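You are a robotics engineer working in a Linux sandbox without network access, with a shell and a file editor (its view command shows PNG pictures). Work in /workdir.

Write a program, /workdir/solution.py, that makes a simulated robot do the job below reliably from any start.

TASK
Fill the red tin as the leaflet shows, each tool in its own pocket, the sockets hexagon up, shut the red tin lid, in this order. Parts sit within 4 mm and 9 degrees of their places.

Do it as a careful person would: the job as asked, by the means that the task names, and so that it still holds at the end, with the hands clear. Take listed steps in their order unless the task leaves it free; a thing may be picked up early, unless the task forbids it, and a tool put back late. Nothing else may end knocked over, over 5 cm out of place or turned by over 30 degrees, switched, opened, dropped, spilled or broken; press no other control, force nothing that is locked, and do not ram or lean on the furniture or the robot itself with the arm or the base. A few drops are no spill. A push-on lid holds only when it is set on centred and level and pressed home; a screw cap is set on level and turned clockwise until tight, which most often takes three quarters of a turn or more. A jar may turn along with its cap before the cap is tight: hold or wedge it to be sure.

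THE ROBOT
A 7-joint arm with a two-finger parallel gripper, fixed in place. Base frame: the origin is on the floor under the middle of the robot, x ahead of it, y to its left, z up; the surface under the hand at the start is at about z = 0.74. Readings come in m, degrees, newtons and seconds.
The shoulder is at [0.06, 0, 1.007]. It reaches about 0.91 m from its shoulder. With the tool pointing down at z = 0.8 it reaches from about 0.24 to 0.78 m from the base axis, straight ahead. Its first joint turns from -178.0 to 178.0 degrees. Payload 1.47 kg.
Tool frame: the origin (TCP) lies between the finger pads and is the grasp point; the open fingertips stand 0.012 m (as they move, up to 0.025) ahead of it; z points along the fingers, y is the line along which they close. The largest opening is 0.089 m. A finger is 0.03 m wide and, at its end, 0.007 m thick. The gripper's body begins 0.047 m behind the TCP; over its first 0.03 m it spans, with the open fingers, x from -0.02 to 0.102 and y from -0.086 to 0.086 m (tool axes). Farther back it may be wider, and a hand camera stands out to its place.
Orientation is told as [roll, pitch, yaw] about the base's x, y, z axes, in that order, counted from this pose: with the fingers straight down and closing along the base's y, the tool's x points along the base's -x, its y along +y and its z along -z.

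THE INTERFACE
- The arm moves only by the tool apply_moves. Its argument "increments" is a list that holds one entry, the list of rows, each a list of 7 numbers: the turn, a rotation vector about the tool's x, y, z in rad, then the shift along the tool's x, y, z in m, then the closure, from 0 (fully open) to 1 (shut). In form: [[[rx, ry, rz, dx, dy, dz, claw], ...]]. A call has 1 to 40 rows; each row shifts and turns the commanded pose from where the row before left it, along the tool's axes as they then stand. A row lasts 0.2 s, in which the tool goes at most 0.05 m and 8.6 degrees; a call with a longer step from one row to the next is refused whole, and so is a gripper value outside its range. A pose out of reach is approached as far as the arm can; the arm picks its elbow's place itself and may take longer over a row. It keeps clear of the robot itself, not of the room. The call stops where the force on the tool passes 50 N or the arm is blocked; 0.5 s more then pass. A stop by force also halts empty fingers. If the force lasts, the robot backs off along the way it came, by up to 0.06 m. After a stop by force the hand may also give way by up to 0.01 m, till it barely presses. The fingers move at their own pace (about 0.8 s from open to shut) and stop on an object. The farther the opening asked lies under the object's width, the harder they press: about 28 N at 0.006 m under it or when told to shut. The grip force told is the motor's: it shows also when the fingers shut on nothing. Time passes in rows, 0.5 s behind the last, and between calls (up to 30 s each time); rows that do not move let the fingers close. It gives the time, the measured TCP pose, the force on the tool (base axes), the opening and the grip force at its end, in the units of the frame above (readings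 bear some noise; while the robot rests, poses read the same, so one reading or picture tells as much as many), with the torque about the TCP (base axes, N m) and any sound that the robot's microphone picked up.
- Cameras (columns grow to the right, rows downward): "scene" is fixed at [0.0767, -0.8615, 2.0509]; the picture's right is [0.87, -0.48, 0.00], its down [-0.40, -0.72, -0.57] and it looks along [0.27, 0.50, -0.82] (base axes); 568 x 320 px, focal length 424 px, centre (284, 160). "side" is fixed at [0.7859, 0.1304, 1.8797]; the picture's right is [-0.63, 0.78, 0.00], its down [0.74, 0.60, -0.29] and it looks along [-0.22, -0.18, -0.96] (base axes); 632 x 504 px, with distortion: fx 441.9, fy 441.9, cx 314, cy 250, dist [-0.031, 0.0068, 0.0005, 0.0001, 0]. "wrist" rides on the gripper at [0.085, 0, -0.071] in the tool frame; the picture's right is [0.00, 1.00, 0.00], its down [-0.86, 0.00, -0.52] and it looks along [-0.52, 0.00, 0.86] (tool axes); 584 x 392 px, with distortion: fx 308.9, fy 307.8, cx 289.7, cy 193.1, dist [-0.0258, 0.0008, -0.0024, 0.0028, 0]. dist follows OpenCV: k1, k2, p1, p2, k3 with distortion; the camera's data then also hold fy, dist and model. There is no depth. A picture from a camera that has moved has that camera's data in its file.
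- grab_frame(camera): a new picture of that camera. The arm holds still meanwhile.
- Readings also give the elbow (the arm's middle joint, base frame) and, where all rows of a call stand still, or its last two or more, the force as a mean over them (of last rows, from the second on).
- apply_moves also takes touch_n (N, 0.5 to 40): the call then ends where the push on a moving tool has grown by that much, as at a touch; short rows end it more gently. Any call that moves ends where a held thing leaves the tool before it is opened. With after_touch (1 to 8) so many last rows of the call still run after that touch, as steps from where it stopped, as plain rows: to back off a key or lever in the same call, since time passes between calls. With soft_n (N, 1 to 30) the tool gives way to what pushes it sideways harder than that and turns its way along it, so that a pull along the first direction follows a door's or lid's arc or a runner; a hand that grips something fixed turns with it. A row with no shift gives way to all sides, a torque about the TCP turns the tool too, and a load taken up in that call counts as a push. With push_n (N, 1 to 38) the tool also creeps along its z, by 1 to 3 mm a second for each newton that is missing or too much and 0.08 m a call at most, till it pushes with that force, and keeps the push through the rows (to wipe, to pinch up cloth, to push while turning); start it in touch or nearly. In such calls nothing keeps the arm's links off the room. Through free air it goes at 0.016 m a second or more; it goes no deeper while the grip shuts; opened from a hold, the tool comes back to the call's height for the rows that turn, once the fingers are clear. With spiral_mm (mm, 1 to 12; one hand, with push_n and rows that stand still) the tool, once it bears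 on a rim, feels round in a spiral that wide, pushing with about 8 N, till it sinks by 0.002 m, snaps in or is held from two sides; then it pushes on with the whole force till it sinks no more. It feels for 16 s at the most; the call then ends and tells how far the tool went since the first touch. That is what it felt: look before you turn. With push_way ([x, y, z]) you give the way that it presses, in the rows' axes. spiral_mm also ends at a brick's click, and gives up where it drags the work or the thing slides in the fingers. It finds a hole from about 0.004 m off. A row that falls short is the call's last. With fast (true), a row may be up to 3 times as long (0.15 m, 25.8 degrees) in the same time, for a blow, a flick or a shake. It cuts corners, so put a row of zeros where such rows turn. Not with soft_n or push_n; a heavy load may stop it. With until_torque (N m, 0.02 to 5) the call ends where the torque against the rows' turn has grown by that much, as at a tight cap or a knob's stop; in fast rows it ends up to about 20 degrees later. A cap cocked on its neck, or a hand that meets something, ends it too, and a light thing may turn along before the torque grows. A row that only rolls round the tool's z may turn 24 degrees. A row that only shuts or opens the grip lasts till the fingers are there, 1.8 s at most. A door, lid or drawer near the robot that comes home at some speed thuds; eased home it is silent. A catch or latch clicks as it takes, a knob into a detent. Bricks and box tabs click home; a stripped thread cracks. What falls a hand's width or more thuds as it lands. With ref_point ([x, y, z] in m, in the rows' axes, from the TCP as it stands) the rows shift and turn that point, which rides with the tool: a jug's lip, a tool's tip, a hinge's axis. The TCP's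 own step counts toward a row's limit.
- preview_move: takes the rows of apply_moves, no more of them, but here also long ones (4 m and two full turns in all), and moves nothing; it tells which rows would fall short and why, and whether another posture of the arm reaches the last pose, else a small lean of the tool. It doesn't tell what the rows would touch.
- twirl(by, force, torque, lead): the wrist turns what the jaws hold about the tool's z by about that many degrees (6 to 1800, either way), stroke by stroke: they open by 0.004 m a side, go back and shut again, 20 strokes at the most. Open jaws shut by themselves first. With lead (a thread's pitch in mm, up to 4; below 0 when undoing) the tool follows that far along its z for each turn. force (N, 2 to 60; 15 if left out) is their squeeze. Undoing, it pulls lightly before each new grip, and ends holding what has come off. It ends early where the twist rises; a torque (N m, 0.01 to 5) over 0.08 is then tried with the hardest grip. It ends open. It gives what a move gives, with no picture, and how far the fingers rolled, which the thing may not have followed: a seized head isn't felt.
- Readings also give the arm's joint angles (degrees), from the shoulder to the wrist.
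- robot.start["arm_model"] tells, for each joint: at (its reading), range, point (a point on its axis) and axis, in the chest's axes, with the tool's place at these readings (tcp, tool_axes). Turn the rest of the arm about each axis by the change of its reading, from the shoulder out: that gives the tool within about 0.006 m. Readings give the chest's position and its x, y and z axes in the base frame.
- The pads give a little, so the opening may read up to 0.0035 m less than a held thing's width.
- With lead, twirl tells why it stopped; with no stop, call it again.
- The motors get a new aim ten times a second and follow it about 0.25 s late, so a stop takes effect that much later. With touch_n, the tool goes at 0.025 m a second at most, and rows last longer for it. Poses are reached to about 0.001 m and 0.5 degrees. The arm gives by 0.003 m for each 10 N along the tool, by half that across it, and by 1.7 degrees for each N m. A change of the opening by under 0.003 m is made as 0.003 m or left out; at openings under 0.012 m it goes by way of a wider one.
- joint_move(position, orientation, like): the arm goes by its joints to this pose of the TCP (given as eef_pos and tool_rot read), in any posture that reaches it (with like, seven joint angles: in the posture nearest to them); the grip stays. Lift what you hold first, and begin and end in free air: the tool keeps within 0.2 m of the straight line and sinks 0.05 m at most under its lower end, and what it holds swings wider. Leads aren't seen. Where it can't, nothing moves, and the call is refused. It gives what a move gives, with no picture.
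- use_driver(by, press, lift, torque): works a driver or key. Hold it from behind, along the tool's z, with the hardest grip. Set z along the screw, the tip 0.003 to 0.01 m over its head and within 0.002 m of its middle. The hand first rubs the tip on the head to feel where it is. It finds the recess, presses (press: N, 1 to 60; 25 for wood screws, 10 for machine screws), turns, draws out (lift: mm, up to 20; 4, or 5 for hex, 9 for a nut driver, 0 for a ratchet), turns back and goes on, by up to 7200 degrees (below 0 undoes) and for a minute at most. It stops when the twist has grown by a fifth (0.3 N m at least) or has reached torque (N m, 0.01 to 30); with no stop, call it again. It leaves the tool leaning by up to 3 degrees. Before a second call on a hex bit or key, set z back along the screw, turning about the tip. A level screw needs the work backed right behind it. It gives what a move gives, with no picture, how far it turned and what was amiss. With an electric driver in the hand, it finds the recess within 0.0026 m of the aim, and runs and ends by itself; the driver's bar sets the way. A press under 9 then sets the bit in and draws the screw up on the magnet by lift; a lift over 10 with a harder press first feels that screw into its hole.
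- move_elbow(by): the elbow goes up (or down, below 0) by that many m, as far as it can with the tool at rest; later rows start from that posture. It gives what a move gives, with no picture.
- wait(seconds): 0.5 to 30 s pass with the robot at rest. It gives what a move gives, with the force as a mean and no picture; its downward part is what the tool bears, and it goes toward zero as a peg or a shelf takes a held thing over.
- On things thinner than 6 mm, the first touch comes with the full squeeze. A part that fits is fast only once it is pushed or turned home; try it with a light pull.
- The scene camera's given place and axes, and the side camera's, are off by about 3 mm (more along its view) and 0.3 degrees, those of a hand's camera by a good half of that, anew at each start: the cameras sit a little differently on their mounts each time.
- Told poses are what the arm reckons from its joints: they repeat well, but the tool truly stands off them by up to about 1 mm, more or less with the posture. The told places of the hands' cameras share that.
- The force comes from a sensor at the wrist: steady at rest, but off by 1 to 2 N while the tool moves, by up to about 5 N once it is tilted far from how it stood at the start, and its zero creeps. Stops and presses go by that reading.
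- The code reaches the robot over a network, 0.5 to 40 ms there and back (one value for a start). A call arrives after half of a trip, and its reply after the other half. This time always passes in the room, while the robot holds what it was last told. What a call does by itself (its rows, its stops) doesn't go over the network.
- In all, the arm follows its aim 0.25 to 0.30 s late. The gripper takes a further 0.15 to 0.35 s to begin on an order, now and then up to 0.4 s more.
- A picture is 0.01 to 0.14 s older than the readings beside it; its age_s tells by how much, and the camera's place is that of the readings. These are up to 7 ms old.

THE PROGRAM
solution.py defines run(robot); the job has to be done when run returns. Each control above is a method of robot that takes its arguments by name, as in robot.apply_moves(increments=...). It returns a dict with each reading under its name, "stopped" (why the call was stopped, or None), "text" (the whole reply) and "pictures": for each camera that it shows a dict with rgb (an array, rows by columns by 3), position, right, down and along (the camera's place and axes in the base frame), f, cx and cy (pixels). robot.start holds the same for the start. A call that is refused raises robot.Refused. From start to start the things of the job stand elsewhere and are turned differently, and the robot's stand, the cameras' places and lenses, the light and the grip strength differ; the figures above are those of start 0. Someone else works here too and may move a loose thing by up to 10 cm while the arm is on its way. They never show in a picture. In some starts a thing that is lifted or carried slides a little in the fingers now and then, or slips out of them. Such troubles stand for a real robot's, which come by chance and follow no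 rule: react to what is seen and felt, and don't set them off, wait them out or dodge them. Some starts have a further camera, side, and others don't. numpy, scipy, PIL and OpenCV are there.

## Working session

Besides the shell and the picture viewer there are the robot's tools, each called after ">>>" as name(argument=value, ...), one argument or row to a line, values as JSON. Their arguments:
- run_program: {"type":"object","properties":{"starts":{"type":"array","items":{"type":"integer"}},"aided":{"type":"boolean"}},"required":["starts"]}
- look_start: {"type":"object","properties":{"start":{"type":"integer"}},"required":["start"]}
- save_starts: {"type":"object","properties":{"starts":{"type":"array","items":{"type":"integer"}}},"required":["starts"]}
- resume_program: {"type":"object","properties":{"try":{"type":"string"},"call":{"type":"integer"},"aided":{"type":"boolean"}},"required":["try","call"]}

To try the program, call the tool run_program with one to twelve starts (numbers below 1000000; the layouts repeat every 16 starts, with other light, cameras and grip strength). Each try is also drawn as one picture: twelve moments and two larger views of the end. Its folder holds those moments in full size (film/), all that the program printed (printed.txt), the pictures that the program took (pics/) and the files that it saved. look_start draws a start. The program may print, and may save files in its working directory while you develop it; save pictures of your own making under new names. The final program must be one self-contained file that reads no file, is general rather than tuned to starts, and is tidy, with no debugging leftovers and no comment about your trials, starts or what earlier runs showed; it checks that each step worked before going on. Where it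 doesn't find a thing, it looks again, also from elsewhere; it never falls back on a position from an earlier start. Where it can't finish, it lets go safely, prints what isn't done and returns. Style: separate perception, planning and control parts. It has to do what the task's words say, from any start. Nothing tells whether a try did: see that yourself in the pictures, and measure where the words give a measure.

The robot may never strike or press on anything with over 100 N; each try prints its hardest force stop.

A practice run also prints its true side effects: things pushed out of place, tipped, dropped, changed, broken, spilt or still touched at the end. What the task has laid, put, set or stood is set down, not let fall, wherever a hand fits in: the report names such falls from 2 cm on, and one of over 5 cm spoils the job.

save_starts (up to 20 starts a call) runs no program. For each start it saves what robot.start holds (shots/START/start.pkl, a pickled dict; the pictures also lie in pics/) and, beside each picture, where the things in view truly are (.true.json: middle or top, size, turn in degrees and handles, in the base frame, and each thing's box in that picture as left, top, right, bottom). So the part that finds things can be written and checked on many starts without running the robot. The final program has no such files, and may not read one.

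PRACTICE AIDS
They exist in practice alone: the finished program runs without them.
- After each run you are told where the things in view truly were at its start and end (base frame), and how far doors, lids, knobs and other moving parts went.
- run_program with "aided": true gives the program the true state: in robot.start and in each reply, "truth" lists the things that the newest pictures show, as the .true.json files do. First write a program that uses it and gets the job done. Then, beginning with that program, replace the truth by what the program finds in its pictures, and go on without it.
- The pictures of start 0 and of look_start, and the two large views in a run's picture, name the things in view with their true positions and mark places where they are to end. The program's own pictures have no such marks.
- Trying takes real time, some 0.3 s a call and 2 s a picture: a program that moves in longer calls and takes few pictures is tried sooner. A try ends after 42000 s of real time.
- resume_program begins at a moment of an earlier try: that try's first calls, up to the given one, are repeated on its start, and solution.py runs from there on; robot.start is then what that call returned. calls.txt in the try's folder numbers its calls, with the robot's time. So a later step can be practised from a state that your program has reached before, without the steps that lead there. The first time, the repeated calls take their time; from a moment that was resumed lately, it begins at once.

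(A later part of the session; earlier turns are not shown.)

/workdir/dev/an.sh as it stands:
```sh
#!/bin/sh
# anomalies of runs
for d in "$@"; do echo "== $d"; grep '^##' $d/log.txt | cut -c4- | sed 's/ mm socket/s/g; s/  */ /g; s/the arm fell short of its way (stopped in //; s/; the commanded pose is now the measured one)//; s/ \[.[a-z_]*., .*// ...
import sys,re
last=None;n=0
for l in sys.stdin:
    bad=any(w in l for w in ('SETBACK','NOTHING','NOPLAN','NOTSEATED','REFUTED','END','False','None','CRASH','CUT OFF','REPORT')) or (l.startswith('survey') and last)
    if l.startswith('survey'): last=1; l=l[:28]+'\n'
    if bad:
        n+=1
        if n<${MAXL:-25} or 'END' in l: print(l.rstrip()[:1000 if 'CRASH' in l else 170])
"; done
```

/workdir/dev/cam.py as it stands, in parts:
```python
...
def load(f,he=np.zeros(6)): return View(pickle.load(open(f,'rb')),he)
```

>>> run_program(
  starts=[176,177,178,179,180,181,182,183],
)

```text
start 176: the program ran to its end; ended at 1371 s after 684 calls; force stops 0; side effects: none; picture: runs/036_start176/film.png
truly, at the start (base frame, m): twenty-two millimetre chrome socket middle [0.747, 0.106, 0.767], turned -126.0 degrees; nineteen millimetre chrome socket middle [0.411, -0.107, 0.755], turned -107.0 degrees; seventeen millimetre chrome socket middle [0.51, -0.003, 0.767], turned -30.0 degrees; fifteen millimetre chrome socket middle [0.628, -0.056, 0.767], turned 8.0 degrees; fourteen millimetre chrome socket middle [0.452, 0.172, 0.755], turned -54.0 degrees; thirteen millimetre chrome socket middle [0.519, 0.152, 0.749], turned -180.0 degrees; twelve millimetre chrome socket middle [0.659, 0.023, 0.767], turned -32.0 degrees; eleven millimetre chrome socket middle [0.726, -0.052, 0.767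], turned -166.0 degrees; ten millimetre chrome socket middle [0.474, 0.043, 0.767], turned -7.0 degrees; red cross bit middle [0.692, -0.017, 0.769], turned -90.0 degrees; yellow hex bit middle [0.692, 0.103, 0.769], turned -90.0 degrees; green star bit middle [0.692, 0.013, 0.769], turned -90.0 degrees; blue flat bit middle [0.692, -0.047, 0.769], turned -90.0 degrees; orange square bit middle [0.692, 0.043, 0.769], turned -90.0 degrees; white triangle bit middle [0.692, 0.073, 0.769], turned -90.0 degrees; large knurled ratchet middle [0.581, -0.432, 0.771], turned 0.0 degrees
truly, at the end (base frame, m): twenty-two millimetre chrome socket middle [0.613, -0.112, 0.772], turned -142.0 degrees; nineteen millimetre chrome socket middle [0.614, -0.15, 0.772], turned -107.0 degrees; seventeen millimetre chrome socket middle [0.613, -0.185, 0.772], turned -31.0 degrees; fifteen millimetre chrome socket middle [0.613, -0.217, 0.772], turned -7.0 degrees; fourteen millimetre chrome socket middle [0.613, -0.248, 0.772], turned -69.0 degrees; thirteen millimetre chrome socket middle [0.612, -0.277, 0.772], turned 146.0 degrees; twelve millimetre chrome socket middle [0.613, -0.304, 0.772], turned -121.0 degrees; eleven millimetre chrome socket middle [0.613, -0.332, 0.772], turned -166.0 degrees; ten millimetre chrome socket middle [0.613, -0.359, 0.772], turned -7.0 degrees; large knurled ratchet middle [0.57, -0.189, 0.775], turned -90.0 degrees; small knurled ratchet middle [0.536, -0.168, 0.776], turned 90.0 degrees; long chrome extension middle [0.504, -0.173, 0.769], turned -90.0 degrees; short chrome extension middle [0.503, -0.312, 0.769], turned -91.0 degrees; red tin lid middle [0.555, -0.232, 0.791], turned to -0.0 degrees (shut 0.0, open 130.0); red tin middle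 [0.555, -0.232, 0.762], turned -90.0 degrees; grey work board middle [0.617, -0.232, 0.752], turned -90.0 degrees
truly, parts that move: red tin lid turns from 0 (shut) to 130 (open) degrees: 130 at the start, -0 to 130 on the way, -0 at the end

start 177: the program ran to its end; ended at 1551 s after 812 calls; force stops 0; side effects: none; picture: runs/036_start177/film.png
truly, at the start (base frame, m): twenty-two millimetre chrome socket middle [0.633, 0.149, 0.767], turned 73.0 degrees; nineteen millimetre chrome socket middle [0.421, 0.204, 0.755], turned -83.0 degrees; seventeen millimetre chrome socket middle [0.421, 0.091, 0.755], turned -4.0 degrees; fifteen millimetre chrome socket middle [0.724, 0.073, 0.767], turned 16.0 degrees; fourteen millimetre chrome socket middle [0.487, 0.253, 0.75], turned 179.0 degrees; thirteen millimetre chrome socket middle [0.559, 0.135, 0.767], turned -90.0 degrees; twelve millimetre chrome socket middle [0.592, 0.207, 0.767], turned -18.0 degrees; eleven millimetre chrome socket middle [0.596, 0.059, 0.767], turned -138.0 degrees; ten millimetre chrome socket middle [0.487, 0.157, 0.767], turned -166.0 degrees; red cross bit middle [0.692, 0.083, 0.769], turned -90.0 degrees; yellow hex bit middle [0.692, 0.203, 0.769], turned -90.0 degrees; green star bit middle [0.692, 0.113, 0.769], turned -90.0 degrees; blue flat bit middle [0.692, 0.053, 0.769], turned -90.0 degrees; orange square bit middle [0.692, 0.143, 0.769], turned -90.0 degrees; white triangle bit middle [0.692, 0.173, 0.769], turned -90.0 degrees; large knurled ratchet middle [0.581, -0.332, 0.771], turned 0.0 degrees
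truly, at the end (base frame, m): twenty-two millimetre chrome socket middle [0.614, -0.012, 0.772], turned 119.0 degrees; nineteen millimetre chrome socket middle [0.613, -0.049, 0.772], turned -82.0 degrees; seventeen millimetre chrome socket middle [0.614, -0.084, 0.772], turned -4.0 degrees; fifteen millimetre chrome socket middle [0.613, -0.116, 0.772], turned -13.0 degrees; fourteen millimetre chrome socket middle [0.614, -0.147, 0.772], turned 50.0 degrees; thirteen millimetre chrome socket middle [0.614, -0.177, 0.772], turned -90.0 degrees; twelve millimetre chrome socket middle [0.612, -0.204, 0.772], turned -19.0 degrees; eleven millimetre chrome socket middle [0.614, -0.232, 0.772], turned -138.0 degrees; ten millimetre chrome socket middle [0.613, -0.259, 0.772], turned -165.0 degrees; small knurled ratchet middle [0.535, -0.068, 0.776], turned 90.0 degrees; long chrome extension middle [0.504, -0.072, 0.769], turned -90.0 degrees; short chrome extension middle [0.503, -0.212, 0.769], turned -90.0 degrees; red tin lid middle [0.555, -0.132, 0.791], turned to -0.0 degrees (shut 0.0, open 130.0); red tin middle [0.555, -0.132, 0.762], turned -90.0 degrees; grey work board middle [0.617, -0.132, 0.752], turned -90.0 degrees
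truly, parts that move: red tin lid turns from 0 (shut) to 130 (open) degrees: 130 at the start, -0 to 130 on the way, -0 at the end

start 178: the program ran to its end; ended at 1273 s after 675 calls; force stops 0; side effects: none; picture: runs/036_start178/film.png
truly, at the start (base frame, m): twenty-two millimetre chrome socket middle [0.631, 0.206, 0.767], turned -59.0 degrees; nineteen millimetre chrome socket middle [0.525, 0.125, 0.767], turned -113.0 degrees; seventeen millimetre chrome socket middle [0.591, 0.13, 0.767], turned 104.0 degrees; fifteen millimetre chrome socket middle [0.648, 0.114, 0.767], turned -88.0 degrees; fourteen millimetre chrome socket middle [0.531, 0.224, 0.767], turned -4.0 degrees; thirteen millimetre chrome socket middle [0.473, 0.092, 0.755], turned -111.0 degrees; twelve millimetre chrome socket middle [0.621, 0.307, 0.749], turned 1.0 degrees; eleven millimetre chrome socket middle [0.704, 0.097, 0.767], turned -13.0 degrees; ten millimetre chrome socket middle [0.492, 0.314, 0.755], turned -153.0 degrees; red cross bit middle [0.742, 0.133, 0.769], turned -90.0 degrees; yellow hex bit middle [0.742, 0.253, 0.769], turned -90.0 degrees; green star bit middle [0.742, 0.163, 0.769], turned -90.0 degrees; blue flat bit middle [0.742, 0.103, 0.769], turned -90.0 degrees; orange square bit middle [0.742, 0.193, 0.769], turned -90.0 degrees; white triangle bit middle [0.742, 0.223, 0.769], turned -90.0 degrees; large knurled ratchet middle [0.631, -0.282, 0.771], turned 0.0 degrees
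truly, at the end (base frame, m): twenty-two millimetre chrome socket middle [0.664, 0.038, 0.772], turned -60.0 degrees; nineteen millimetre chrome socket middle [0.663, 0.001, 0.772], turned -114.0 degrees; seventeen millimetre chrome socket middle [0.663, -0.035, 0.772], turned 104.0 degrees; fifteen millimetre chrome socket middle [0.663, -0.066, 0.772], turned -88.0 degrees; fourteen millimetre chrome socket middle [0.663, -0.097, 0.772], turned -4.0 degrees; thirteen millimetre chrome socket middle [0.663, -0.126, 0.772], turned -111.0 degrees; twelve millimetre chrome socket middle [0.663, -0.155, 0.772], turned 157.0 degrees; eleven millimetre chrome socket middle [0.663, -0.182, 0.772], turned -28.0 degrees; ten millimetre chrome socket middle [0.662, -0.208, 0.772], turned -154.0 degrees; large knurled ratchet middle [0.62, -0.038, 0.775], turned -90.0 degrees; small knurled ratchet middle [0.585, -0.018, 0.776], turned 90.0 degrees; long chrome extension middle [0.554, -0.023, 0.769], turned -90.0 degrees; short chrome extension middle [0.553, -0.162, 0.769], turned -90.0 degrees; red tin lid middle [0.605, -0.082, 0.791], turned to -0.0 degrees (shut 0.0, open 130.0); red tin middle [0.605, -0.082, 0.762], turned -90.0 degrees; grey work board middle [0.667, -0.082, 0.752], turned -90.0 degrees
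truly, parts that move: red tin lid turns from 0 (shut) to 130 (open) degrees: 130 at the start, -0 to 130 on the way, -0 at the end

start 179: the program ran to its end; ended at 1485 s after 782 calls; force stops 0; side effects: none; picture: runs/036_start179/film.png
truly, at the start (base frame, m): twenty-two millimetre chrome socket middle [0.747, 0.088, 0.767], turned -70.0 degrees; nineteen millimetre chrome socket middle [0.42, -0.037, 0.753], turned 95.0 degrees; seventeen millimetre chrome socket middle [0.421, 0.078, 0.755], turned 146.0 degrees; fifteen millimetre chrome socket middle [0.638, 0.03, 0.767], turned 134.0 degrees; fourteen millimetre chrome socket middle [0.508, 0.096, 0.767], turned 11.0 degrees; thirteen millimetre chrome socket middle [0.524, -0.003, 0.767], turned -128.0 degrees; twelve millimetre chrome socket middle [0.751, 0.188, 0.755], turned 66.0 degrees; eleven millimetre chrome socket middle [0.659, -0.018, 0.767], turned 33.0 degrees; ten millimetre chrome socket middle [0.482, 0.21, 0.755], turned -173.0 degrees; red cross bit middle [0.692, 0.033, 0.769], turned -90.0 degrees; green star bit middle [0.692, 0.063, 0.769], turned -90.0 degrees; blue flat bit middle [0.692, 0.003, 0.769], turned -90.0 degrees; orange square bit middle [0.692, 0.093, 0.769], turned -90.0 degrees; large knurled ratchet middle [0.581, -0.382, 0.771], turned 0.0 degrees; small knurled ratchet middle [0.569, -0.434, 0.772], turned 0.0 degrees; long chrome extension middle [0.567, -0.477, 0.765], turned 0.0 degrees
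truly, at the end (base frame, m): twenty-two millimetre chrome socket middle [0.613, -0.061, 0.772], turned -86.0 degrees; nineteen millimetre chrome socket middle [0.613, -0.1, 0.772], turned 29.0 degrees; seventeen millimetre chrome socket middle [0.613, -0.135, 0.772], turned 146.0 degrees; fifteen millimetre chrome socket middle [0.613, -0.167, 0.772], turned 134.0 degrees; fourteen millimetre chrome socket middle [0.613, -0.198, 0.772], turned 11.0 degrees; thirteen millimetre chrome socket middle [0.613, -0.226, 0.772], turned -113.0 degrees; twelve millimetre chrome socket middle [0.612, -0.254, 0.772], turned 81.0 degrees; eleven millimetre chrome socket middle [0.613, -0.282, 0.772], turned 35.0 degrees; ten millimetre chrome socket middle [0.613, -0.308, 0.772], turned -172.0 degrees; large knurled ratchet middle [0.569, -0.139, 0.775], turned -90.0 degrees; small knurled ratchet middle [0.535, -0.118, 0.776], turned 90.0 degrees; long chrome extension middle [0.503, -0.122, 0.769], turned -90.0 degrees; short chrome extension middle [0.503, -0.261, 0.769], turned -90.0 degrees; red tin lid middle [0.555, -0.182, 0.791], turned to -0.0 degrees (shut 0.0, open 130.0); red tin middle [0.555, -0.182, 0.762], turned -90.0 degrees; grey work board middle [0.617, -0.182, 0.752], turned -90.0 degrees
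truly, parts that move: red tin lid turns from 0 (shut) to 130 (open) degrees: 130 at the start, -0 to 130 on the way, -0 at the end

start 180: the program ran to its end; ended at 1370 s after 729 calls; force stops 0; side effects: none; picture: runs/036_start180/film.png
truly, at the start (base frame, m): twenty-two millimetre chrome socket middle [0.782, 0.086, 0.767], turned -90.0 degrees; nineteen millimetre chrome socket middle [0.575, 0.209, 0.753], turned 179.0 degrees; seventeen millimetre chrome socket middle [0.493, 0.058, 0.755], turned 153.0 degrees; fifteen millimetre chrome socket middle [0.776, -0.011, 0.767], turned -169.0 degrees; fourteen millimetre chrome socket middle [0.499, 0.226, 0.755], turned 171.0 degrees; thirteen millimetre chrome socket middle [0.475, 0.144, 0.755], turned -125.0 degrees; twelve millimetre chrome socket middle [0.659, 0.048, 0.767], turned 79.0 degrees; eleven millimetre chrome socket middle [0.616, -0.004, 0.767], turned -103.0 degrees; ten millimetre chrome socket middle [0.509, 0.123, 0.767], turned 6.0 degrees; yellow hex bit middle [0.742, 0.153, 0.769], turned -90.0 degrees; orange square bit middle [0.742, 0.093, 0.769], turned -90.0 degrees; white triangle bit middle [0.742, 0.123, 0.769], turned -90.0 degrees; large knurled ratchet middle [0.631, -0.382, 0.771], turned 0.0 degrees; small knurled ratchet middle [0.619, -0.434, 0.772], turned 0.0 degrees; long chrome extension middle [0.432, -0.432, 0.747], turned 116.0 degrees; short chrome extension middle [0.534, -0.576, 0.747], turned 21.0 degrees
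truly, at the end (base frame, m): twenty-two millimetre chrome socket middle [0.663, -0.062, 0.772], turned -75.0 degrees; nineteen millimetre chrome socket middle [0.663, -0.099, 0.772], turned 156.0 degrees; seventeen millimetre chrome socket middle [0.663, -0.134, 0.772], turned 153.0 degrees; fifteen millimetre chrome socket middle [0.663, -0.167, 0.772], turned -169.0 degrees; fourteen millimetre chrome socket middle [0.663, -0.198, 0.772], turned 171.0 degrees; thirteen millimetre chrome socket middle [0.662, -0.226, 0.772], turned -170.0 degrees; twelve millimetre chrome socket middle [0.662, -0.255, 0.772], turned 79.0 degrees; eleven millimetre chrome socket middle [0.663, -0.283, 0.772], turned -107.0 degrees; ten millimetre chrome socket middle [0.662, -0.309, 0.772], turned 5.0 degrees; large knurled ratchet middle [0.62, -0.138, 0.775], turned -90.0 degrees; small knurled ratchet middle [0.586, -0.118, 0.776], turned 90.0 degrees; long chrome extension middle [0.553, -0.121, 0.769], turned -90.0 degrees; short chrome extension middle [0.552, -0.261, 0.769], turned -90.0 degrees; red tin lid middle [0.604, -0.182, 0.791], turned to -0.0 degrees (shut 0.0, open 130.0); red tin middle [0.605, -0.182, 0.762], turned -90.0 degrees; grey work board middle [0.667, -0.182, 0.752], turned -90.0 degrees
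truly, parts that move: red tin lid turns from 0 (shut) to 130 (open) degrees: 130 at the start, -0 to 130 on the way, -0 at the end

start 181: the program ran to its end; ended at 1278 s after 678 calls; force stops 0; side effects: none; picture: runs/036_start181/film.png
truly, at the start (base frame, m): twenty-two millimetre chrome socket middle [0.747, 0.115, 0.767], turned -102.0 degrees; nineteen millimetre chrome socket middle [0.428, 0.092, 0.755], turned 122.0 degrees; seventeen millimetre chrome socket middle [0.408, 0.036, 0.755], turned 173.0 degrees; fifteen millimetre chrome socket middle [0.637, 0.051, 0.767], turned 34.0 degrees; fourteen millimetre chrome socket middle [0.427, 0.176, 0.755], turned 33.0 degrees; thirteen millimetre chrome socket middle [0.531, 0.123, 0.767], turned -173.0 degrees; twelve millimetre chrome socket middle [0.673, 0.258, 0.749], turned -1.0 degrees; eleven millimetre chrome socket middle [0.59, 0.036, 0.767], turned 178.0 degrees; ten millimetre chrome socket middle [0.499, 0.135, 0.767], turned -90.0 degrees; red cross bit middle [0.692, 0.083, 0.769], turned -90.0 degrees; yellow hex bit middle [0.692, 0.203, 0.769], turned -90.0 degrees; green star bit middle [0.692, 0.113, 0.769], turned -90.0 degrees; blue flat bit middle [0.692, 0.053, 0.769], turned -90.0 degrees; orange square bit middle [0.692, 0.143, 0.769], turned -90.0 degrees; white triangle bit middle [0.692, 0.173, 0.769], turned -90.0 degrees; large knurled ratchet middle [0.581, -0.332, 0.771], turned 0.0 degrees
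truly, at the end (base frame, m): twenty-two millimetre chrome socket middle [0.614, -0.012, 0.772], turned -117.0 degrees; nineteen millimetre chrome socket middle [0.613, -0.05, 0.772], turned 120.0 degrees; seventeen millimetre chrome socket middle [0.614, -0.085, 0.772], turned 173.0 degrees; fifteen millimetre chrome socket middle [0.613, -0.117, 0.772], turned 18.0 degrees; fourteen millimetre chrome socket middle [0.612, -0.147, 0.772], turned 34.0 degrees; thirteen millimetre chrome socket middle [0.612, -0.176, 0.772], turned 111.0 degrees; twelve millimetre chrome socket middle [0.612, -0.205, 0.772], turned -136.0 degrees; eleven millimetre chrome socket middle [0.613, -0.233, 0.772], turned 133.0 degrees; ten millimetre chrome socket middle [0.612, -0.258, 0.772], turned -90.0 degrees; large knurled ratchet middle [0.57, -0.088, 0.775], turned -90.0 degrees; small knurled ratchet middle [0.535, -0.068, 0.776], turned 90.0 degrees; long chrome extension middle [0.504, -0.072, 0.769], turned -90.0 degrees; short chrome extension middle [0.504, -0.211, 0.769], turned -90.0 degrees; red tin lid middle [0.554, -0.132, 0.791], turned to -0.0 degrees (shut 0.0, open 130.0); red tin middle [0.555, -0.132, 0.762], turned -90.0 degrees; grey work board middle [0.617, -0.132, 0.752], turned -90.0 degrees
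truly, parts that move: red tin lid turns from 0 (shut) to 130 (open) degrees: 130 at the start, -0 to 130 on the way, -0 at the end

start 182: the program ran to its end; ended at 1207 s after 649 calls; force stops 0; side effects: none; picture: runs/036_start182/film.png
truly, at the start (base frame, m): twenty-two millimetre chrome socket middle [0.748, 0.286, 0.767], turned 51.0 degrees; nineteen millimetre chrome socket middle [0.533, 0.232, 0.767], turned -72.0 degrees; seventeen millimetre chrome socket middle [0.42, 0.168, 0.755], turned -32.0 degrees; fifteen millimetre chrome socket middle [0.594, 0.168, 0.767], turned -82.0 degrees; fourteen millimetre chrome socket middle [0.471, 0.301, 0.767], turned 33.0 degrees; thirteen millimetre chrome socket middle [0.52, 0.344, 0.755], turned -50.0 degrees; twelve millimetre chrome socket middle [0.658, 0.201, 0.767], turned 88.0 degrees; eleven millimetre chrome socket middle [0.731, 0.182, 0.767], turned 117.0 degrees; ten millimetre chrome socket middle [0.434, 0.258, 0.755], turned 83.0 degrees; red cross bit middle [0.692, 0.183, 0.769], turned -90.0 degrees; yellow hex bit middle [0.692, 0.303, 0.769], turned -90.0 degrees; green star bit middle [0.692, 0.213, 0.769], turned -90.0 degrees; blue flat bit middle [0.692, 0.153, 0.769], turned -90.0 degrees; orange square bit middle [0.692, 0.243, 0.769], turned -90.0 degrees; white triangle bit middle [0.692, 0.273, 0.769], turned -90.0 degrees; large knurled ratchet middle [0.58, -0.232, 0.771], turned 0.0 degrees
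truly, at the end (base frame, m): twenty-two millimetre chrome socket middle [0.613, 0.087, 0.772], turned 65.0 degrees; nineteen millimetre chrome socket middle [0.612, 0.05, 0.772], turned -72.0 degrees; seventeen millimetre chrome socket middle [0.612, 0.015, 0.772], turned -36.0 degrees; fifteen millimetre chrome socket middle [0.613, -0.017, 0.772], turned -82.0 degrees; fourteen millimetre chrome socket middle [0.613, -0.048, 0.772], turned 33.0 degrees; thirteen millimetre chrome socket middle [0.613, -0.077, 0.772], turned -50.0 degrees; twelve millimetre chrome socket middle [0.613, -0.105, 0.772], turned 177.0 degrees; eleven millimetre chrome socket middle [0.613, -0.133, 0.772], turned 72.0 degrees; ten millimetre chrome socket middle [0.613, -0.159, 0.772], turned 82.0 degrees; large knurled ratchet middle [0.569, 0.012, 0.775], turned -90.0 degrees; small knurled ratchet middle [0.536, 0.032, 0.776], turned 90.0 degrees; long chrome extension middle [0.503, 0.028, 0.769], turned -90.0 degrees; short chrome extension middle [0.503, -0.112, 0.769], turned -90.0 degrees; red tin lid middle [0.555, -0.032, 0.791], turned to -0.0 degrees (shut 0.0, open 130.0); red tin middle [0.555, -0.032, 0.762], turned -90.0 degrees; grey work board middle [0.617, -0.032, 0.752], turned -90.0 degrees
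truly, parts that move: red tin lid turns from 0 (shut) to 130 (open) degrees: 130 at the start, -0 to 130 on the way, -0 at the end

start 183: the program ran to its end; ended at 1238 s after 653 calls; force stops 0; side effects: none; picture: runs/036_start183/film.png
truly, at the start (base frame, m): twenty-two millimetre chrome socket middle [0.612, 0.208, 0.767], turned -54.0 degrees; nineteen millimetre chrome socket middle [0.538, 0.21, 0.767], turned 92.0 degrees; seventeen millimetre chrome socket middle [0.552, 0.266, 0.767], turned 83.0 degrees; fifteen millimetre chrome socket middle [0.749, 0.083, 0.767], turned 15.0 degrees; fourteen millimetre chrome socket middle [0.446, 0.283, 0.755], turned -30.0 degrees; thirteen millimetre chrome socket middle [0.434, -0.031, 0.755], turned 144.0 degrees; twelve millimetre chrome socket middle [0.75, 0.173, 0.767], turned 23.0 degrees; eleven millimetre chrome socket middle [0.583, 0.096, 0.767], turned -32.0 degrees; ten millimetre chrome socket middle [0.484, 0.3, 0.755], turned -120.0 degrees; red cross bit middle [0.692, 0.133, 0.769], turned -90.0 degrees; yellow hex bit middle [0.692, 0.253, 0.769], turned -90.0 degrees; green star bit middle [0.692, 0.163, 0.769], turned -90.0 degrees; blue flat bit middle [0.692, 0.103, 0.769], turned -90.0 degrees; orange square bit middle [0.692, 0.193, 0.769], turned -90.0 degrees; white triangle bit middle [0.692, 0.223, 0.769], turned -90.0 degrees; large knurled ratchet middle [0.581, -0.282, 0.771], turned 0.0 degrees
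truly, at the end (base frame, m): twenty-two millimetre chrome socket middle [0.614, 0.038, 0.772], turned -54.0 degrees; nineteen millimetre chrome socket middle [0.614, 0.001, 0.772], turned 92.0 degrees; seventeen millimetre chrome socket middle [0.614, -0.035, 0.772], turned 83.0 degrees; fifteen millimetre chrome socket middle [0.614, -0.067, 0.772], turned 15.0 degrees; fourteen millimetre chrome socket middle [0.613, -0.098, 0.772], turned 16.0 degrees; thirteen millimetre chrome socket middle [0.613, -0.127, 0.772], turned 144.0 degrees; twelve millimetre chrome socket middle [0.612, -0.155, 0.772], turned 39.0 degrees; eleven millimetre chrome socket middle [0.614, -0.182, 0.772], turned -62.0 degrees; ten millimetre chrome socket middle [0.614, -0.209, 0.772], turned -120.0 degrees; large knurled ratchet middle [0.57, -0.039, 0.775], turned -90.0 degrees; small knurled ratchet middle [0.534, -0.018, 0.776], turned 90.0 degrees; long chrome extension middle [0.504, -0.023, 0.769], turned -90.0 degrees; short chrome extension middle [0.503, -0.162, 0.769], turned -90.0 degrees; red tin lid middle [0.555, -0.082, 0.791], turned to -0.0 degrees (shut 0.0, open 130.0); red tin middle [0.555, -0.082, 0.762], turned -90.0 degrees; grey work board middle [0.617, -0.082, 0.752], turned -90.0 degrees
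truly, parts that move: red tin lid turns from 0 (shut) to 130 (open) degrees: 130 at the start, -0 to 130 on the way, -0 at the end
```

```bash
cd /workdir && MAXL=16 dev/an.sh runs/036*; cat > dev/tins.py <<'EOF'
import glob,sys,cv2,numpy as np,pickle
t=[]
for d in sorted(glob.glob('/workdir/runs/%s_start*'%sys.argv[1])):
    f=sorted(glob.glob(d+'/*shutlid.pkl'))
    x=pickle.load(open(f[0],'rb'))['rgb'][...,::-1] if f else np.zeros((392,584,3),np.uint8)
    x=cv2.resize(np.ascontiguousarray(x[10:220,135:450]),(472,315),interpolation=cv2.INTER_CUBIC); cv2.putText(x,d[-3:],(4,22),0,.7,(0,255,255),2); t.append(x)
while len(t)%3: t.append(0*t[0])
cv2.imwrite('/tmp/o.png',np.vstack([np.hstack(t[i:i+3]) for i in range(0,len(t),3)]))
EOF
python3 dev/tins.py 036
```

```text
== runs/036_start176
END 684 calls 175 pics 1370.6 s
== runs/036_start177
study 3 views NOTHING at [77.7 281. -2.3]
study 4 views NOTHING at [94.9 -143.5 -6.3]
survey 20 loose, 19 missing,
study 4 views NOTHING at [93. 41.2 8.2]
in_its_seat NOTSEATED checkseat short extension [-51.9 -79.5 -0.3] ax [0.0, 1.0, 0.0]
survey 1 loose, 1 missing, r
END 812 calls 224 pics 1551.2 s
== runs/036_start178
END 675 calls 175 pics 1273.2 s
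== runs/036_start179
SETBACK 10mmsocke row 9: the held thing left the tool call 355 pic 98
survey 11 loose, 11 missing,
END 782 calls 206 pics 1485.2 s
== runs/036_start180
confirm REFUTED 11s [10.2 178. -2.3] ax [0.0, 0.0, 1.0] 12.6/1.1
SETBACK 11mmsocke the tool is no longer where it was seen call 333 pic 95
study 3 views NOTHING at [10.2 178. -2.3]
survey 12 loose, 12 missing,
END 729 calls 196 pics 1370.1 s
== runs/036_start181
study 4 views NOTHING at [103.9 -145.5 -2.3]
END 678 calls 179 pics 1278.1 s
== runs/036_start182
END 649 calls 165 pics 1206.5 s
== runs/036_start183
END 653 calls 174 pics 1237.8 s
```

View /tmp/o.png

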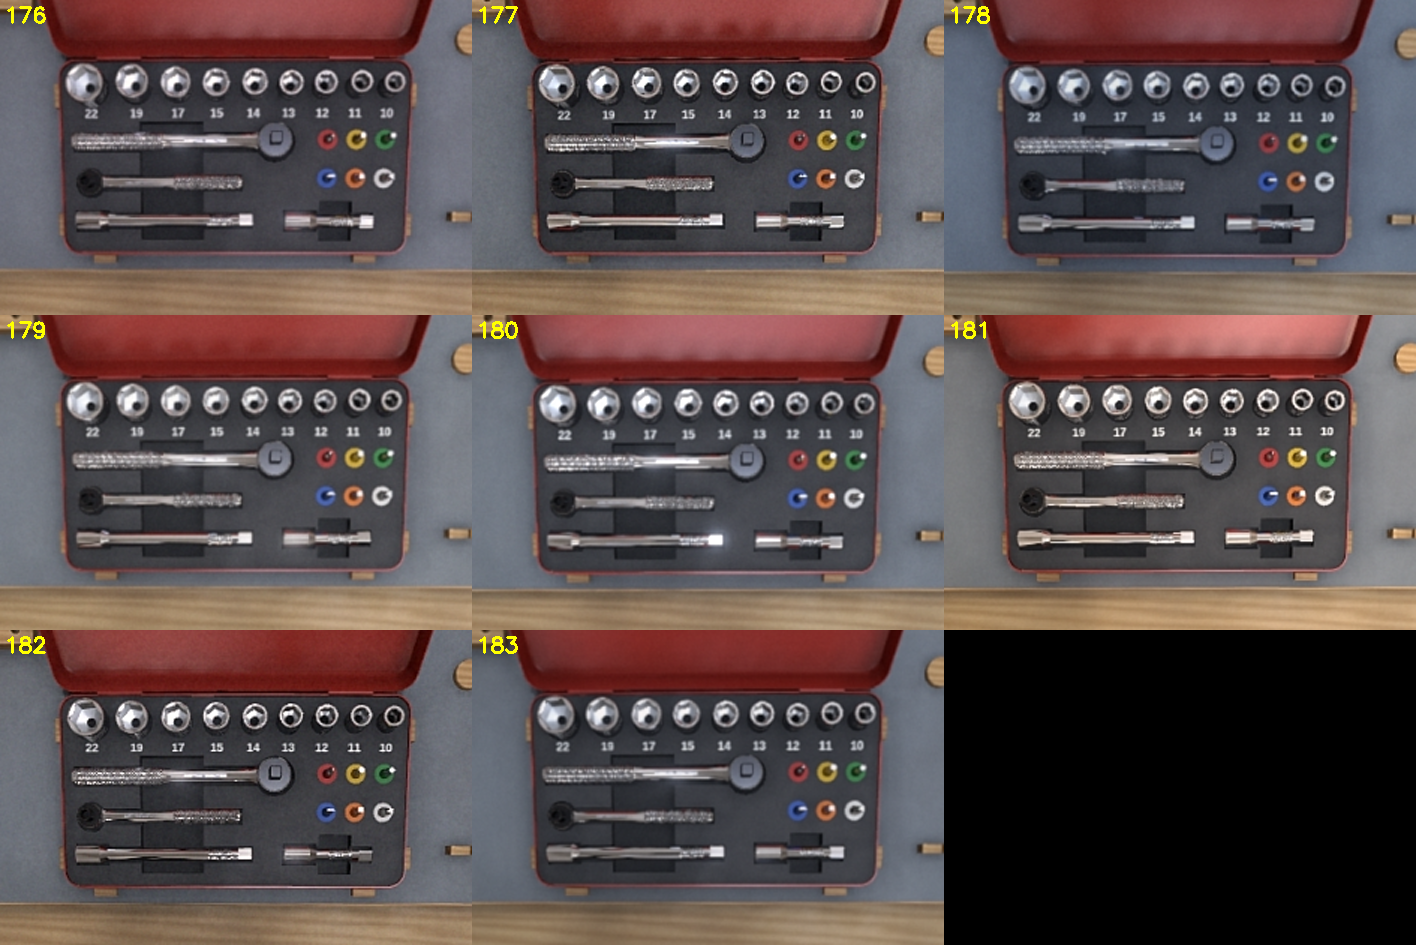

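```bash
cd /workdir && cat dev/build.sh && dev/build.sh && wc -l solution.py && (python3 -m pyflakes solution.py || true) && grep -n -i -E "print\(|open\(|pickle|truth|debug|todo|start [0-9]|trial|earlier run" solution.py | head -40
```

```text
#!/bin/sh
cd /workdir; cat src/[a-y]_*.py $@ > solution.py; python3 -m py_compile solution.py && (python3 -m pyflakes solution.py 2>/dev/null; wc -l solution.py)
2133 solution.py
2133 solution.py
811:def footprint(part, step):
842:            shape = footprint(Part(kind, Pose.along(np.zeros(3), axis)), step)
2127:        print(f"Stopped: {trouble}")
2131:        print("Not in the tin: " + ", ".join(kind.name for kind in job.missing))
2133:        print("The lid is not shut.")
python3.13: No module named pyflakes
```

```bash
cd /workdir && cat dev/spy.py | head -120; cat dev/ends.py; cat dev/tins.py
```

```text
# ---- development wrapper
import pickle,sys,inspect,time as _time
np.set_printoptions(precision=1,suppress=True,linewidth=200)
PIC_LIMIT=600
LOG=open('log.txt','w'); SPY=[None]
NUM={'twenty-two':22,'nineteen':19,'seventeen':17,'fifteen':15,'fourteen':14,'thirteen':13,'twelve':12,'eleven':11,'ten':10}
def kind_of(name):
    w=name.split()
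    if 'leaflet' in name: return None
    if 'socket' in name: return next(k for k in SOCKETS if int(k.name[:2])==NUM[w[0]])
    if w[-1]=='bit': return next(k for k in BITS if k.colour==w[0])
    if w[-1]=='ratchet': return RATCHETS[w[0]=='small']
    if w[-1]=='extension': return EXTENSIONS[w[0]=='short']
def say(*a): print('##',*a,file=LOG); LOG.flush()
def where():
    names=[f.function for f in inspect.stack(0)]
    return next((n for n in ('check_seat','check_tin','study','survey','pick_up','insert','get_bearings','shut_lid') if n in names),'other').replace('_','')
class Spy:
    def __init__(s,robot):
        s.r=robot; s.start=robot.start; s.Refused=robot.Refused; s.truth={}; s.n=0; s.last=robot.start; s.take(robot.start); s.calls=0; s.kind='none'; s.job=None
    def take(s,d):
        for t in d.get('truth') or []: s.truth[t['name']]=dict(t,seen=s.n)
    def __getattr__(s,name):
        def call(**kw):
            if s.n>=PIC_LIMIT: raise Stop()
            d=getattr(s.r,name)(**kw); s.calls+=1
            if name=='grab_frame':
                s.n+=1; s.take(d); p=dict(d['pictures'][kw['camera']]); p.update(truth=dict(s.truth),n=s.n,width=s.last['gripper_width'],eef_pos=s.last['eef_pos'],tool_rot=s.last['tool_rot'],call=s.calls)
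                j=s.job; p['parts']=[(q.kind.name,q.pose.p,q.pose.x) for q in j.parts()]; p['held']=j.held and (j.held.kind.name,j.held.pose.p,j.held.pose.x)
                tag=s.kind+'_'+where(); pickle.dump(p,open(f'{s.n:03d}_{tag}.pkl','wb')); print(s.calls,'pic',s.n,tag,file=LOG)
            else:
                s.last=d
                extra={k:v for k,v in d.items() if k not in ('stopped','text','time','eef_pos','tool_rot','contact_force','wrist_torque','gripper_width','grip_force','joint angles','elbow','chest position','chest axes','truth','pictures','arm_model','mean force') and not k.startswith('joints allow')}
                print(s.calls,name[:5],len(kw.get('increments',[[]])[0]),{k:v for k,v in kw.items() if k not in('increments','position','orientation','like')} or '','t',d['time'],d['eef_pos'],d['tool_rot'],'F',d['contact_force'],'w',d['gripper_width'],d['grip_force'],np.round(d['joint angles']).astype(int).tolist(),(d['stopped'] or '')[:70],extra or '',file=LOG)
            LOG.flush()
            return d
        return call
def _desc(p):
    j=SPY[0].job; s='%s %s ax %s'%(p.kind.name,j.tin.local(p.pose.p)*1e3,np.round(p.pose.x,2).tolist())
    T=[(np.linalg.norm(np.array(t['centre'])-p.pose.p),n,t) for n,t in SPY[0].truth.items() if kind_of(n)]
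    if T:
        _,n,t=min(T,key=lambda x:x[0]); s+=' | true %s e %s yaw %s tilt %s'%(kind_of(n).name,(p.pose.p-t['centre'])*1e3,t['yaw'],t['tilt'])
    return s
def _after(owner,name,report):
    inner=getattr(owner,name) if owner else globals()[name]
    def outer(*a,**k):
        t=_time.process_time(); r=inner(*a,**k)
        try: line=report(r,*a)
        except Exception as e: line='REPORT FAILED %r'%e
        if line: say(name,line,'(%.0fs)'%(_time.process_time()-t) if _time.process_time()-t>4 else '')
        return r
    setattr(owner,name,outer) if owner else globals().__setitem__(name,outer)
def _setback(s,*a): Exception.__init__(s,*a); say('SETBACK',SPY[0].kind,*a,'call',SPY[0].calls,'pic',SPY[0].n,[f.function for f in inspect.stack(0)[1:5]])
Setback.__init__=_setback
_put=Job.put_away
def _put2(s,k): SPY[0].kind=k.name.replace(' ','')[:9]; _put(s,k)
Job.put_away=_put2
def _dump(r,s):
    b=s.bench; pickle.dump((s.arm.mount,b.tin.p,b.tin.R,b.wood,b.tints,[(f.frame.p,f.frame.R,f.half) for f in b.fittings]),open('cal.pickle','wb'))
    return '%d loose, %d missing, rough: %s'%(len(s.loose),len(s.missing),'; '.join(x.part.kind.name[:9]+str(np.round(s.tin.local(x.part.pose.p)[:2]*1e3).astype(int)) for x in s.loose if not x.studied))
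_after(Job,'survey',_dump)
_after(None,'calibrate',lambda r,*a:'mount %s tin %s misfit %.2f'%(r[0]*1e3,r[1].p*1e3,r[2]))
_after(Job,'feel_foam',lambda r,*a:str(r))
_after(None,'study',lambda r,v,b,place,*a:'%d views '%len(v)+('NOTHING at %s'%(b.tin.local(place)*1e3) if r is None else _desc(r.part)+' '+' '.join('%.1f/%.1f'%(d*1e3,w**-.5*1e3) for d,w in r.rings)))
_after(None,'confirm',lambda r,v,b,s,*a:('' if r else 'REFUTED ')+_desc(s.part)+' '+' '.join('%.1f/%.1f'%(d*1e3,w**-.5*1e3) for d,w in s.rings[-1:]))
_after(None,'plan_step',lambda r,sc,st,p,*a:'NOPLAN '+_desc(p) if r is None else '%s %s pick %s place %s w %.1f o %.1f goal %s'%('SEAT' if r.to_seat else 'VIA',p.kind.name,angles_of(r.pick.R).round(),angles_of(r.place.R).round(),r.width*1e3,r.opening*1e3,sc.tin.local(r.goal.p)*1e3))
_after(Job,'lower',lambda r,*a:'short %.1f'%(r*1e3))
_after(None,'relocate_tin',lambda r,v,t,*a:str((r.p-t.p)*1e3))
_after(None,'in_its_seat',lambda r,v,b,k,*a:('' if r else 'NOTSEATED ')+where()+' '+_desc(Part(k,b.tin@k.seat)))
_after(None,'lid_angle',lambda r,*a:str(r)); _after(None,'press_lid',lambda r,*a:str(r))
_init=Job.__init__
def _init2(s,r): _init(s,r); SPY[0].job=s
Job.__init__=_init2
_run=run
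class Stop(BaseException): pass
def run(robot):
    SPY[0]=Spy(robot)
    try: _run(SPY[0])
    except Stop: say('CUT OFF')
    except Exception:
        import traceback; say('CRASH',traceback.format_exc()[-900:].replace('\n',' | '))
    say('CPU',round(_time.process_time())); say('END',SPY[0].calls,'calls',SPY[0].n,'pics',SPY[0].last['time'],'s')
_after(None,'plan_drag',lambda r,sc,st,p,*a:'NODRAG '+_desc(p) if r is None else 'DRAG %s tool %s pull %s'%(_desc(p),angles_of(r[0].R).round(),r[1]*1e3))
import glob,sys,cv2,numpy as np
t=[]
for d in sorted(glob.glob('/workdir/runs/%s_start*'%sys.argv[1])):
    x=cv2.imread(sorted(glob.glob(d+'/film/*'))[-1]); x=cv2.resize(x[20:380,110:590],(400,300)); cv2.putText(x,d[-3:],(4,22),0,.7,(0,255,255),2); t.append(x)
while len(t)%3: t.append(0*t[0])
cv2.imwrite('/tmp/o.png',np.vstack([np.hstack(t[i:i+3]) for i in range(0,len(t),3)]))
import glob,sys,cv2,numpy as np,pickle
t=[]
for d in sorted(glob.glob('/workdir/runs/%s_start*'%sys.argv[1])):
    f=sorted(glob.glob(d+'/*shutlid.pkl'))
    x=pickle.load(open(f[0],'rb'))['rgb'][...,::-1] if f else np.zeros((392,584,3),np.uint8)
    x=cv2.resize(np.ascontiguousarray(x[10:220,135:450]),(472,315),interpolation=cv2.INTER_CUBIC); cv2.putText(x,d[-3:],(4,22),0,.7,(0,255,255),2); t.append(x)
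while len(t)%3: t.append(0*t[0])
cv2.imwrite('/tmp/o.png',np.vstack([np.hstack(t[i:i+3]) for i in range(0,len(t),3)]))
```

```bash
cd /workdir && cat > dev/lint.py <<'E'
import ast,builtins,re,collections
src=open('/workdir/solution.py').read(); t=ast.parse(src)
defs=collections.OrderedDict()
for n in t.body:
    if isinstance(n,(ast.FunctionDef,ast.ClassDef)):
        if n.name in defs: print('twice',n.name)
        defs[n.name]=n.lineno
        if isinstance(n,ast.ClassDef):
            for m in n.body:
                if isinstance(m,ast.FunctionDef) and not m.name.startswith('__'): defs[m.name]=m.lineno
    elif isinstance(n,ast.Assign):
        for x in ast.walk(n):
            if isinstance(x,ast.Name) and isinstance(x.ctx,ast.Store): defs[x.id]=n.lineno
    elif isinstance(n,(ast.Import,ast.ImportFrom)):
        for a in n.names: defs[(a.asname or a.name).split('.')[0]]=n.lineno
used=collections.Counter()
for x in ast.walk(t):
    if isinstance(x,ast.Name) and isinstance(x.ctx,ast.Load): used[x.id]+=1
    if isinstance(x,ast.Attribute): used[x.attr]+=1
print('unused',[k for k in defs if not used[k]])
for f in ast.walk(t):
    if isinstance(f,ast.FunctionDef):
        st={x.id for x in ast.walk(f) if isinstance(x,ast.Name) and isinstance(x.ctx,ast.Store)}|{a.arg for a in f.args.args}
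        ld={x.id for x in ast.walk(f) if isinstance(x,ast.Name) and isinstance(x.ctx,ast.Load)}
        u=[s for s in st-ld if s not in('_','self','cls')]
        if u: print(f.name,'unused local',u)
allst={x.id for x in ast.walk(t) if isinstance(x,ast.Name) and isinstance(x.ctx,ast.Store)}|{x.arg for x in ast.walk(t) if isinstance(x,ast.arg)}|set(defs)|{x.name for x in ast.walk(t) if isinstance(x,(ast.FunctionDef,ast.ExceptHandler))}
print('undefined',{x.id for x in ast.walk(t) if isinstance(x,ast.Name)}-allst-set(dir(builtins)))
print('longest line',max(map(len,src.splitlines())))
E
python3 dev/lint.py; sed -n 1,30p solution.py; sed -n 2095,2133p solution.py
```

```text
twice between
unused ['wrapped', '_', 'run']
undefined set()
longest line 138
"""Fill the red tin as its leaflet shows, then shut the lid.

The file has five parts: geometry, the kit's dimensions, perception (pictures to poses),
planning (poses to grips and routes) and control (the arm and the job itself).
Lengths are in metres, angles in degrees, forces in newtons.
"""
from contextlib import suppress
from dataclasses import dataclass, field, replace
from functools import cache, cached_property
from itertools import islice, product

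import cv2
import numpy as np
from scipy import ndimage
from scipy.optimize import least_squares, linear_sum_assignment
from scipy.spatial.transform import Rotation

# ======================================================================================
# Geometry
# ======================================================================================

MM = 0.001
UP = np.array([0.0, 0.0, 1.0])
FINGERS_DOWN = np.diag([-1.0, 1.0, -1.0])


def unit(v):
    return v / np.maximum(np.linalg.norm(v, axis=-1, keepdims=True), 1e-12)


    return False


def press_lid(job, latched):
    """Press the lid down with the closed fingers, harder each time, until it has clicked and stays down."""
    arm, clicks = job.arm, job.arm.clicks
    home = Pose(lid_frame(job.tin, 0).point(PRESS_SPOT) + UP * fingertip_reach(0), job.tin.R @ attitude(180))
    job.go(home.moved(UP * 0.07), opening=0)
    for force in (10, 22, 38):
        arm.feel(home.moved(-UP * 0.025), force)
        arm.shift(UP * 0.015)
        arm.feel(home.moved(-UP * 5 * MM), 2, 1.5 * MM)
        down = abs(arm.pose.p[2] - home.p[2]) < 1.8 * MM
        if down and (latched or arm.clicks > clicks):
            break
    arm.shift(UP * 0.12)
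    return down


def shut_lid(job):
    """Swing the lid over, ease it down and press it home."""
    clicks = job.arm.clicks
    return turn_lid(job, LID_AJAR) and press_lid(job, job.arm.clicks > clicks)


def run(robot):
    job, shut = Job(robot), False
    try:
        job.get_bearings()
        job.fill()
        shut = not job.missing and shut_lid(job)
    except (Setback, robot.Refused) as trouble:
        print(f"Stopped: {trouble}")
        if job.bench is not None:
            job.let_go()
    if job.missing:
        print("Not in the tin: " + ", ".join(kind.name for kind in job.missing))
    if not shut:
        print("The lid is not shut.")
```

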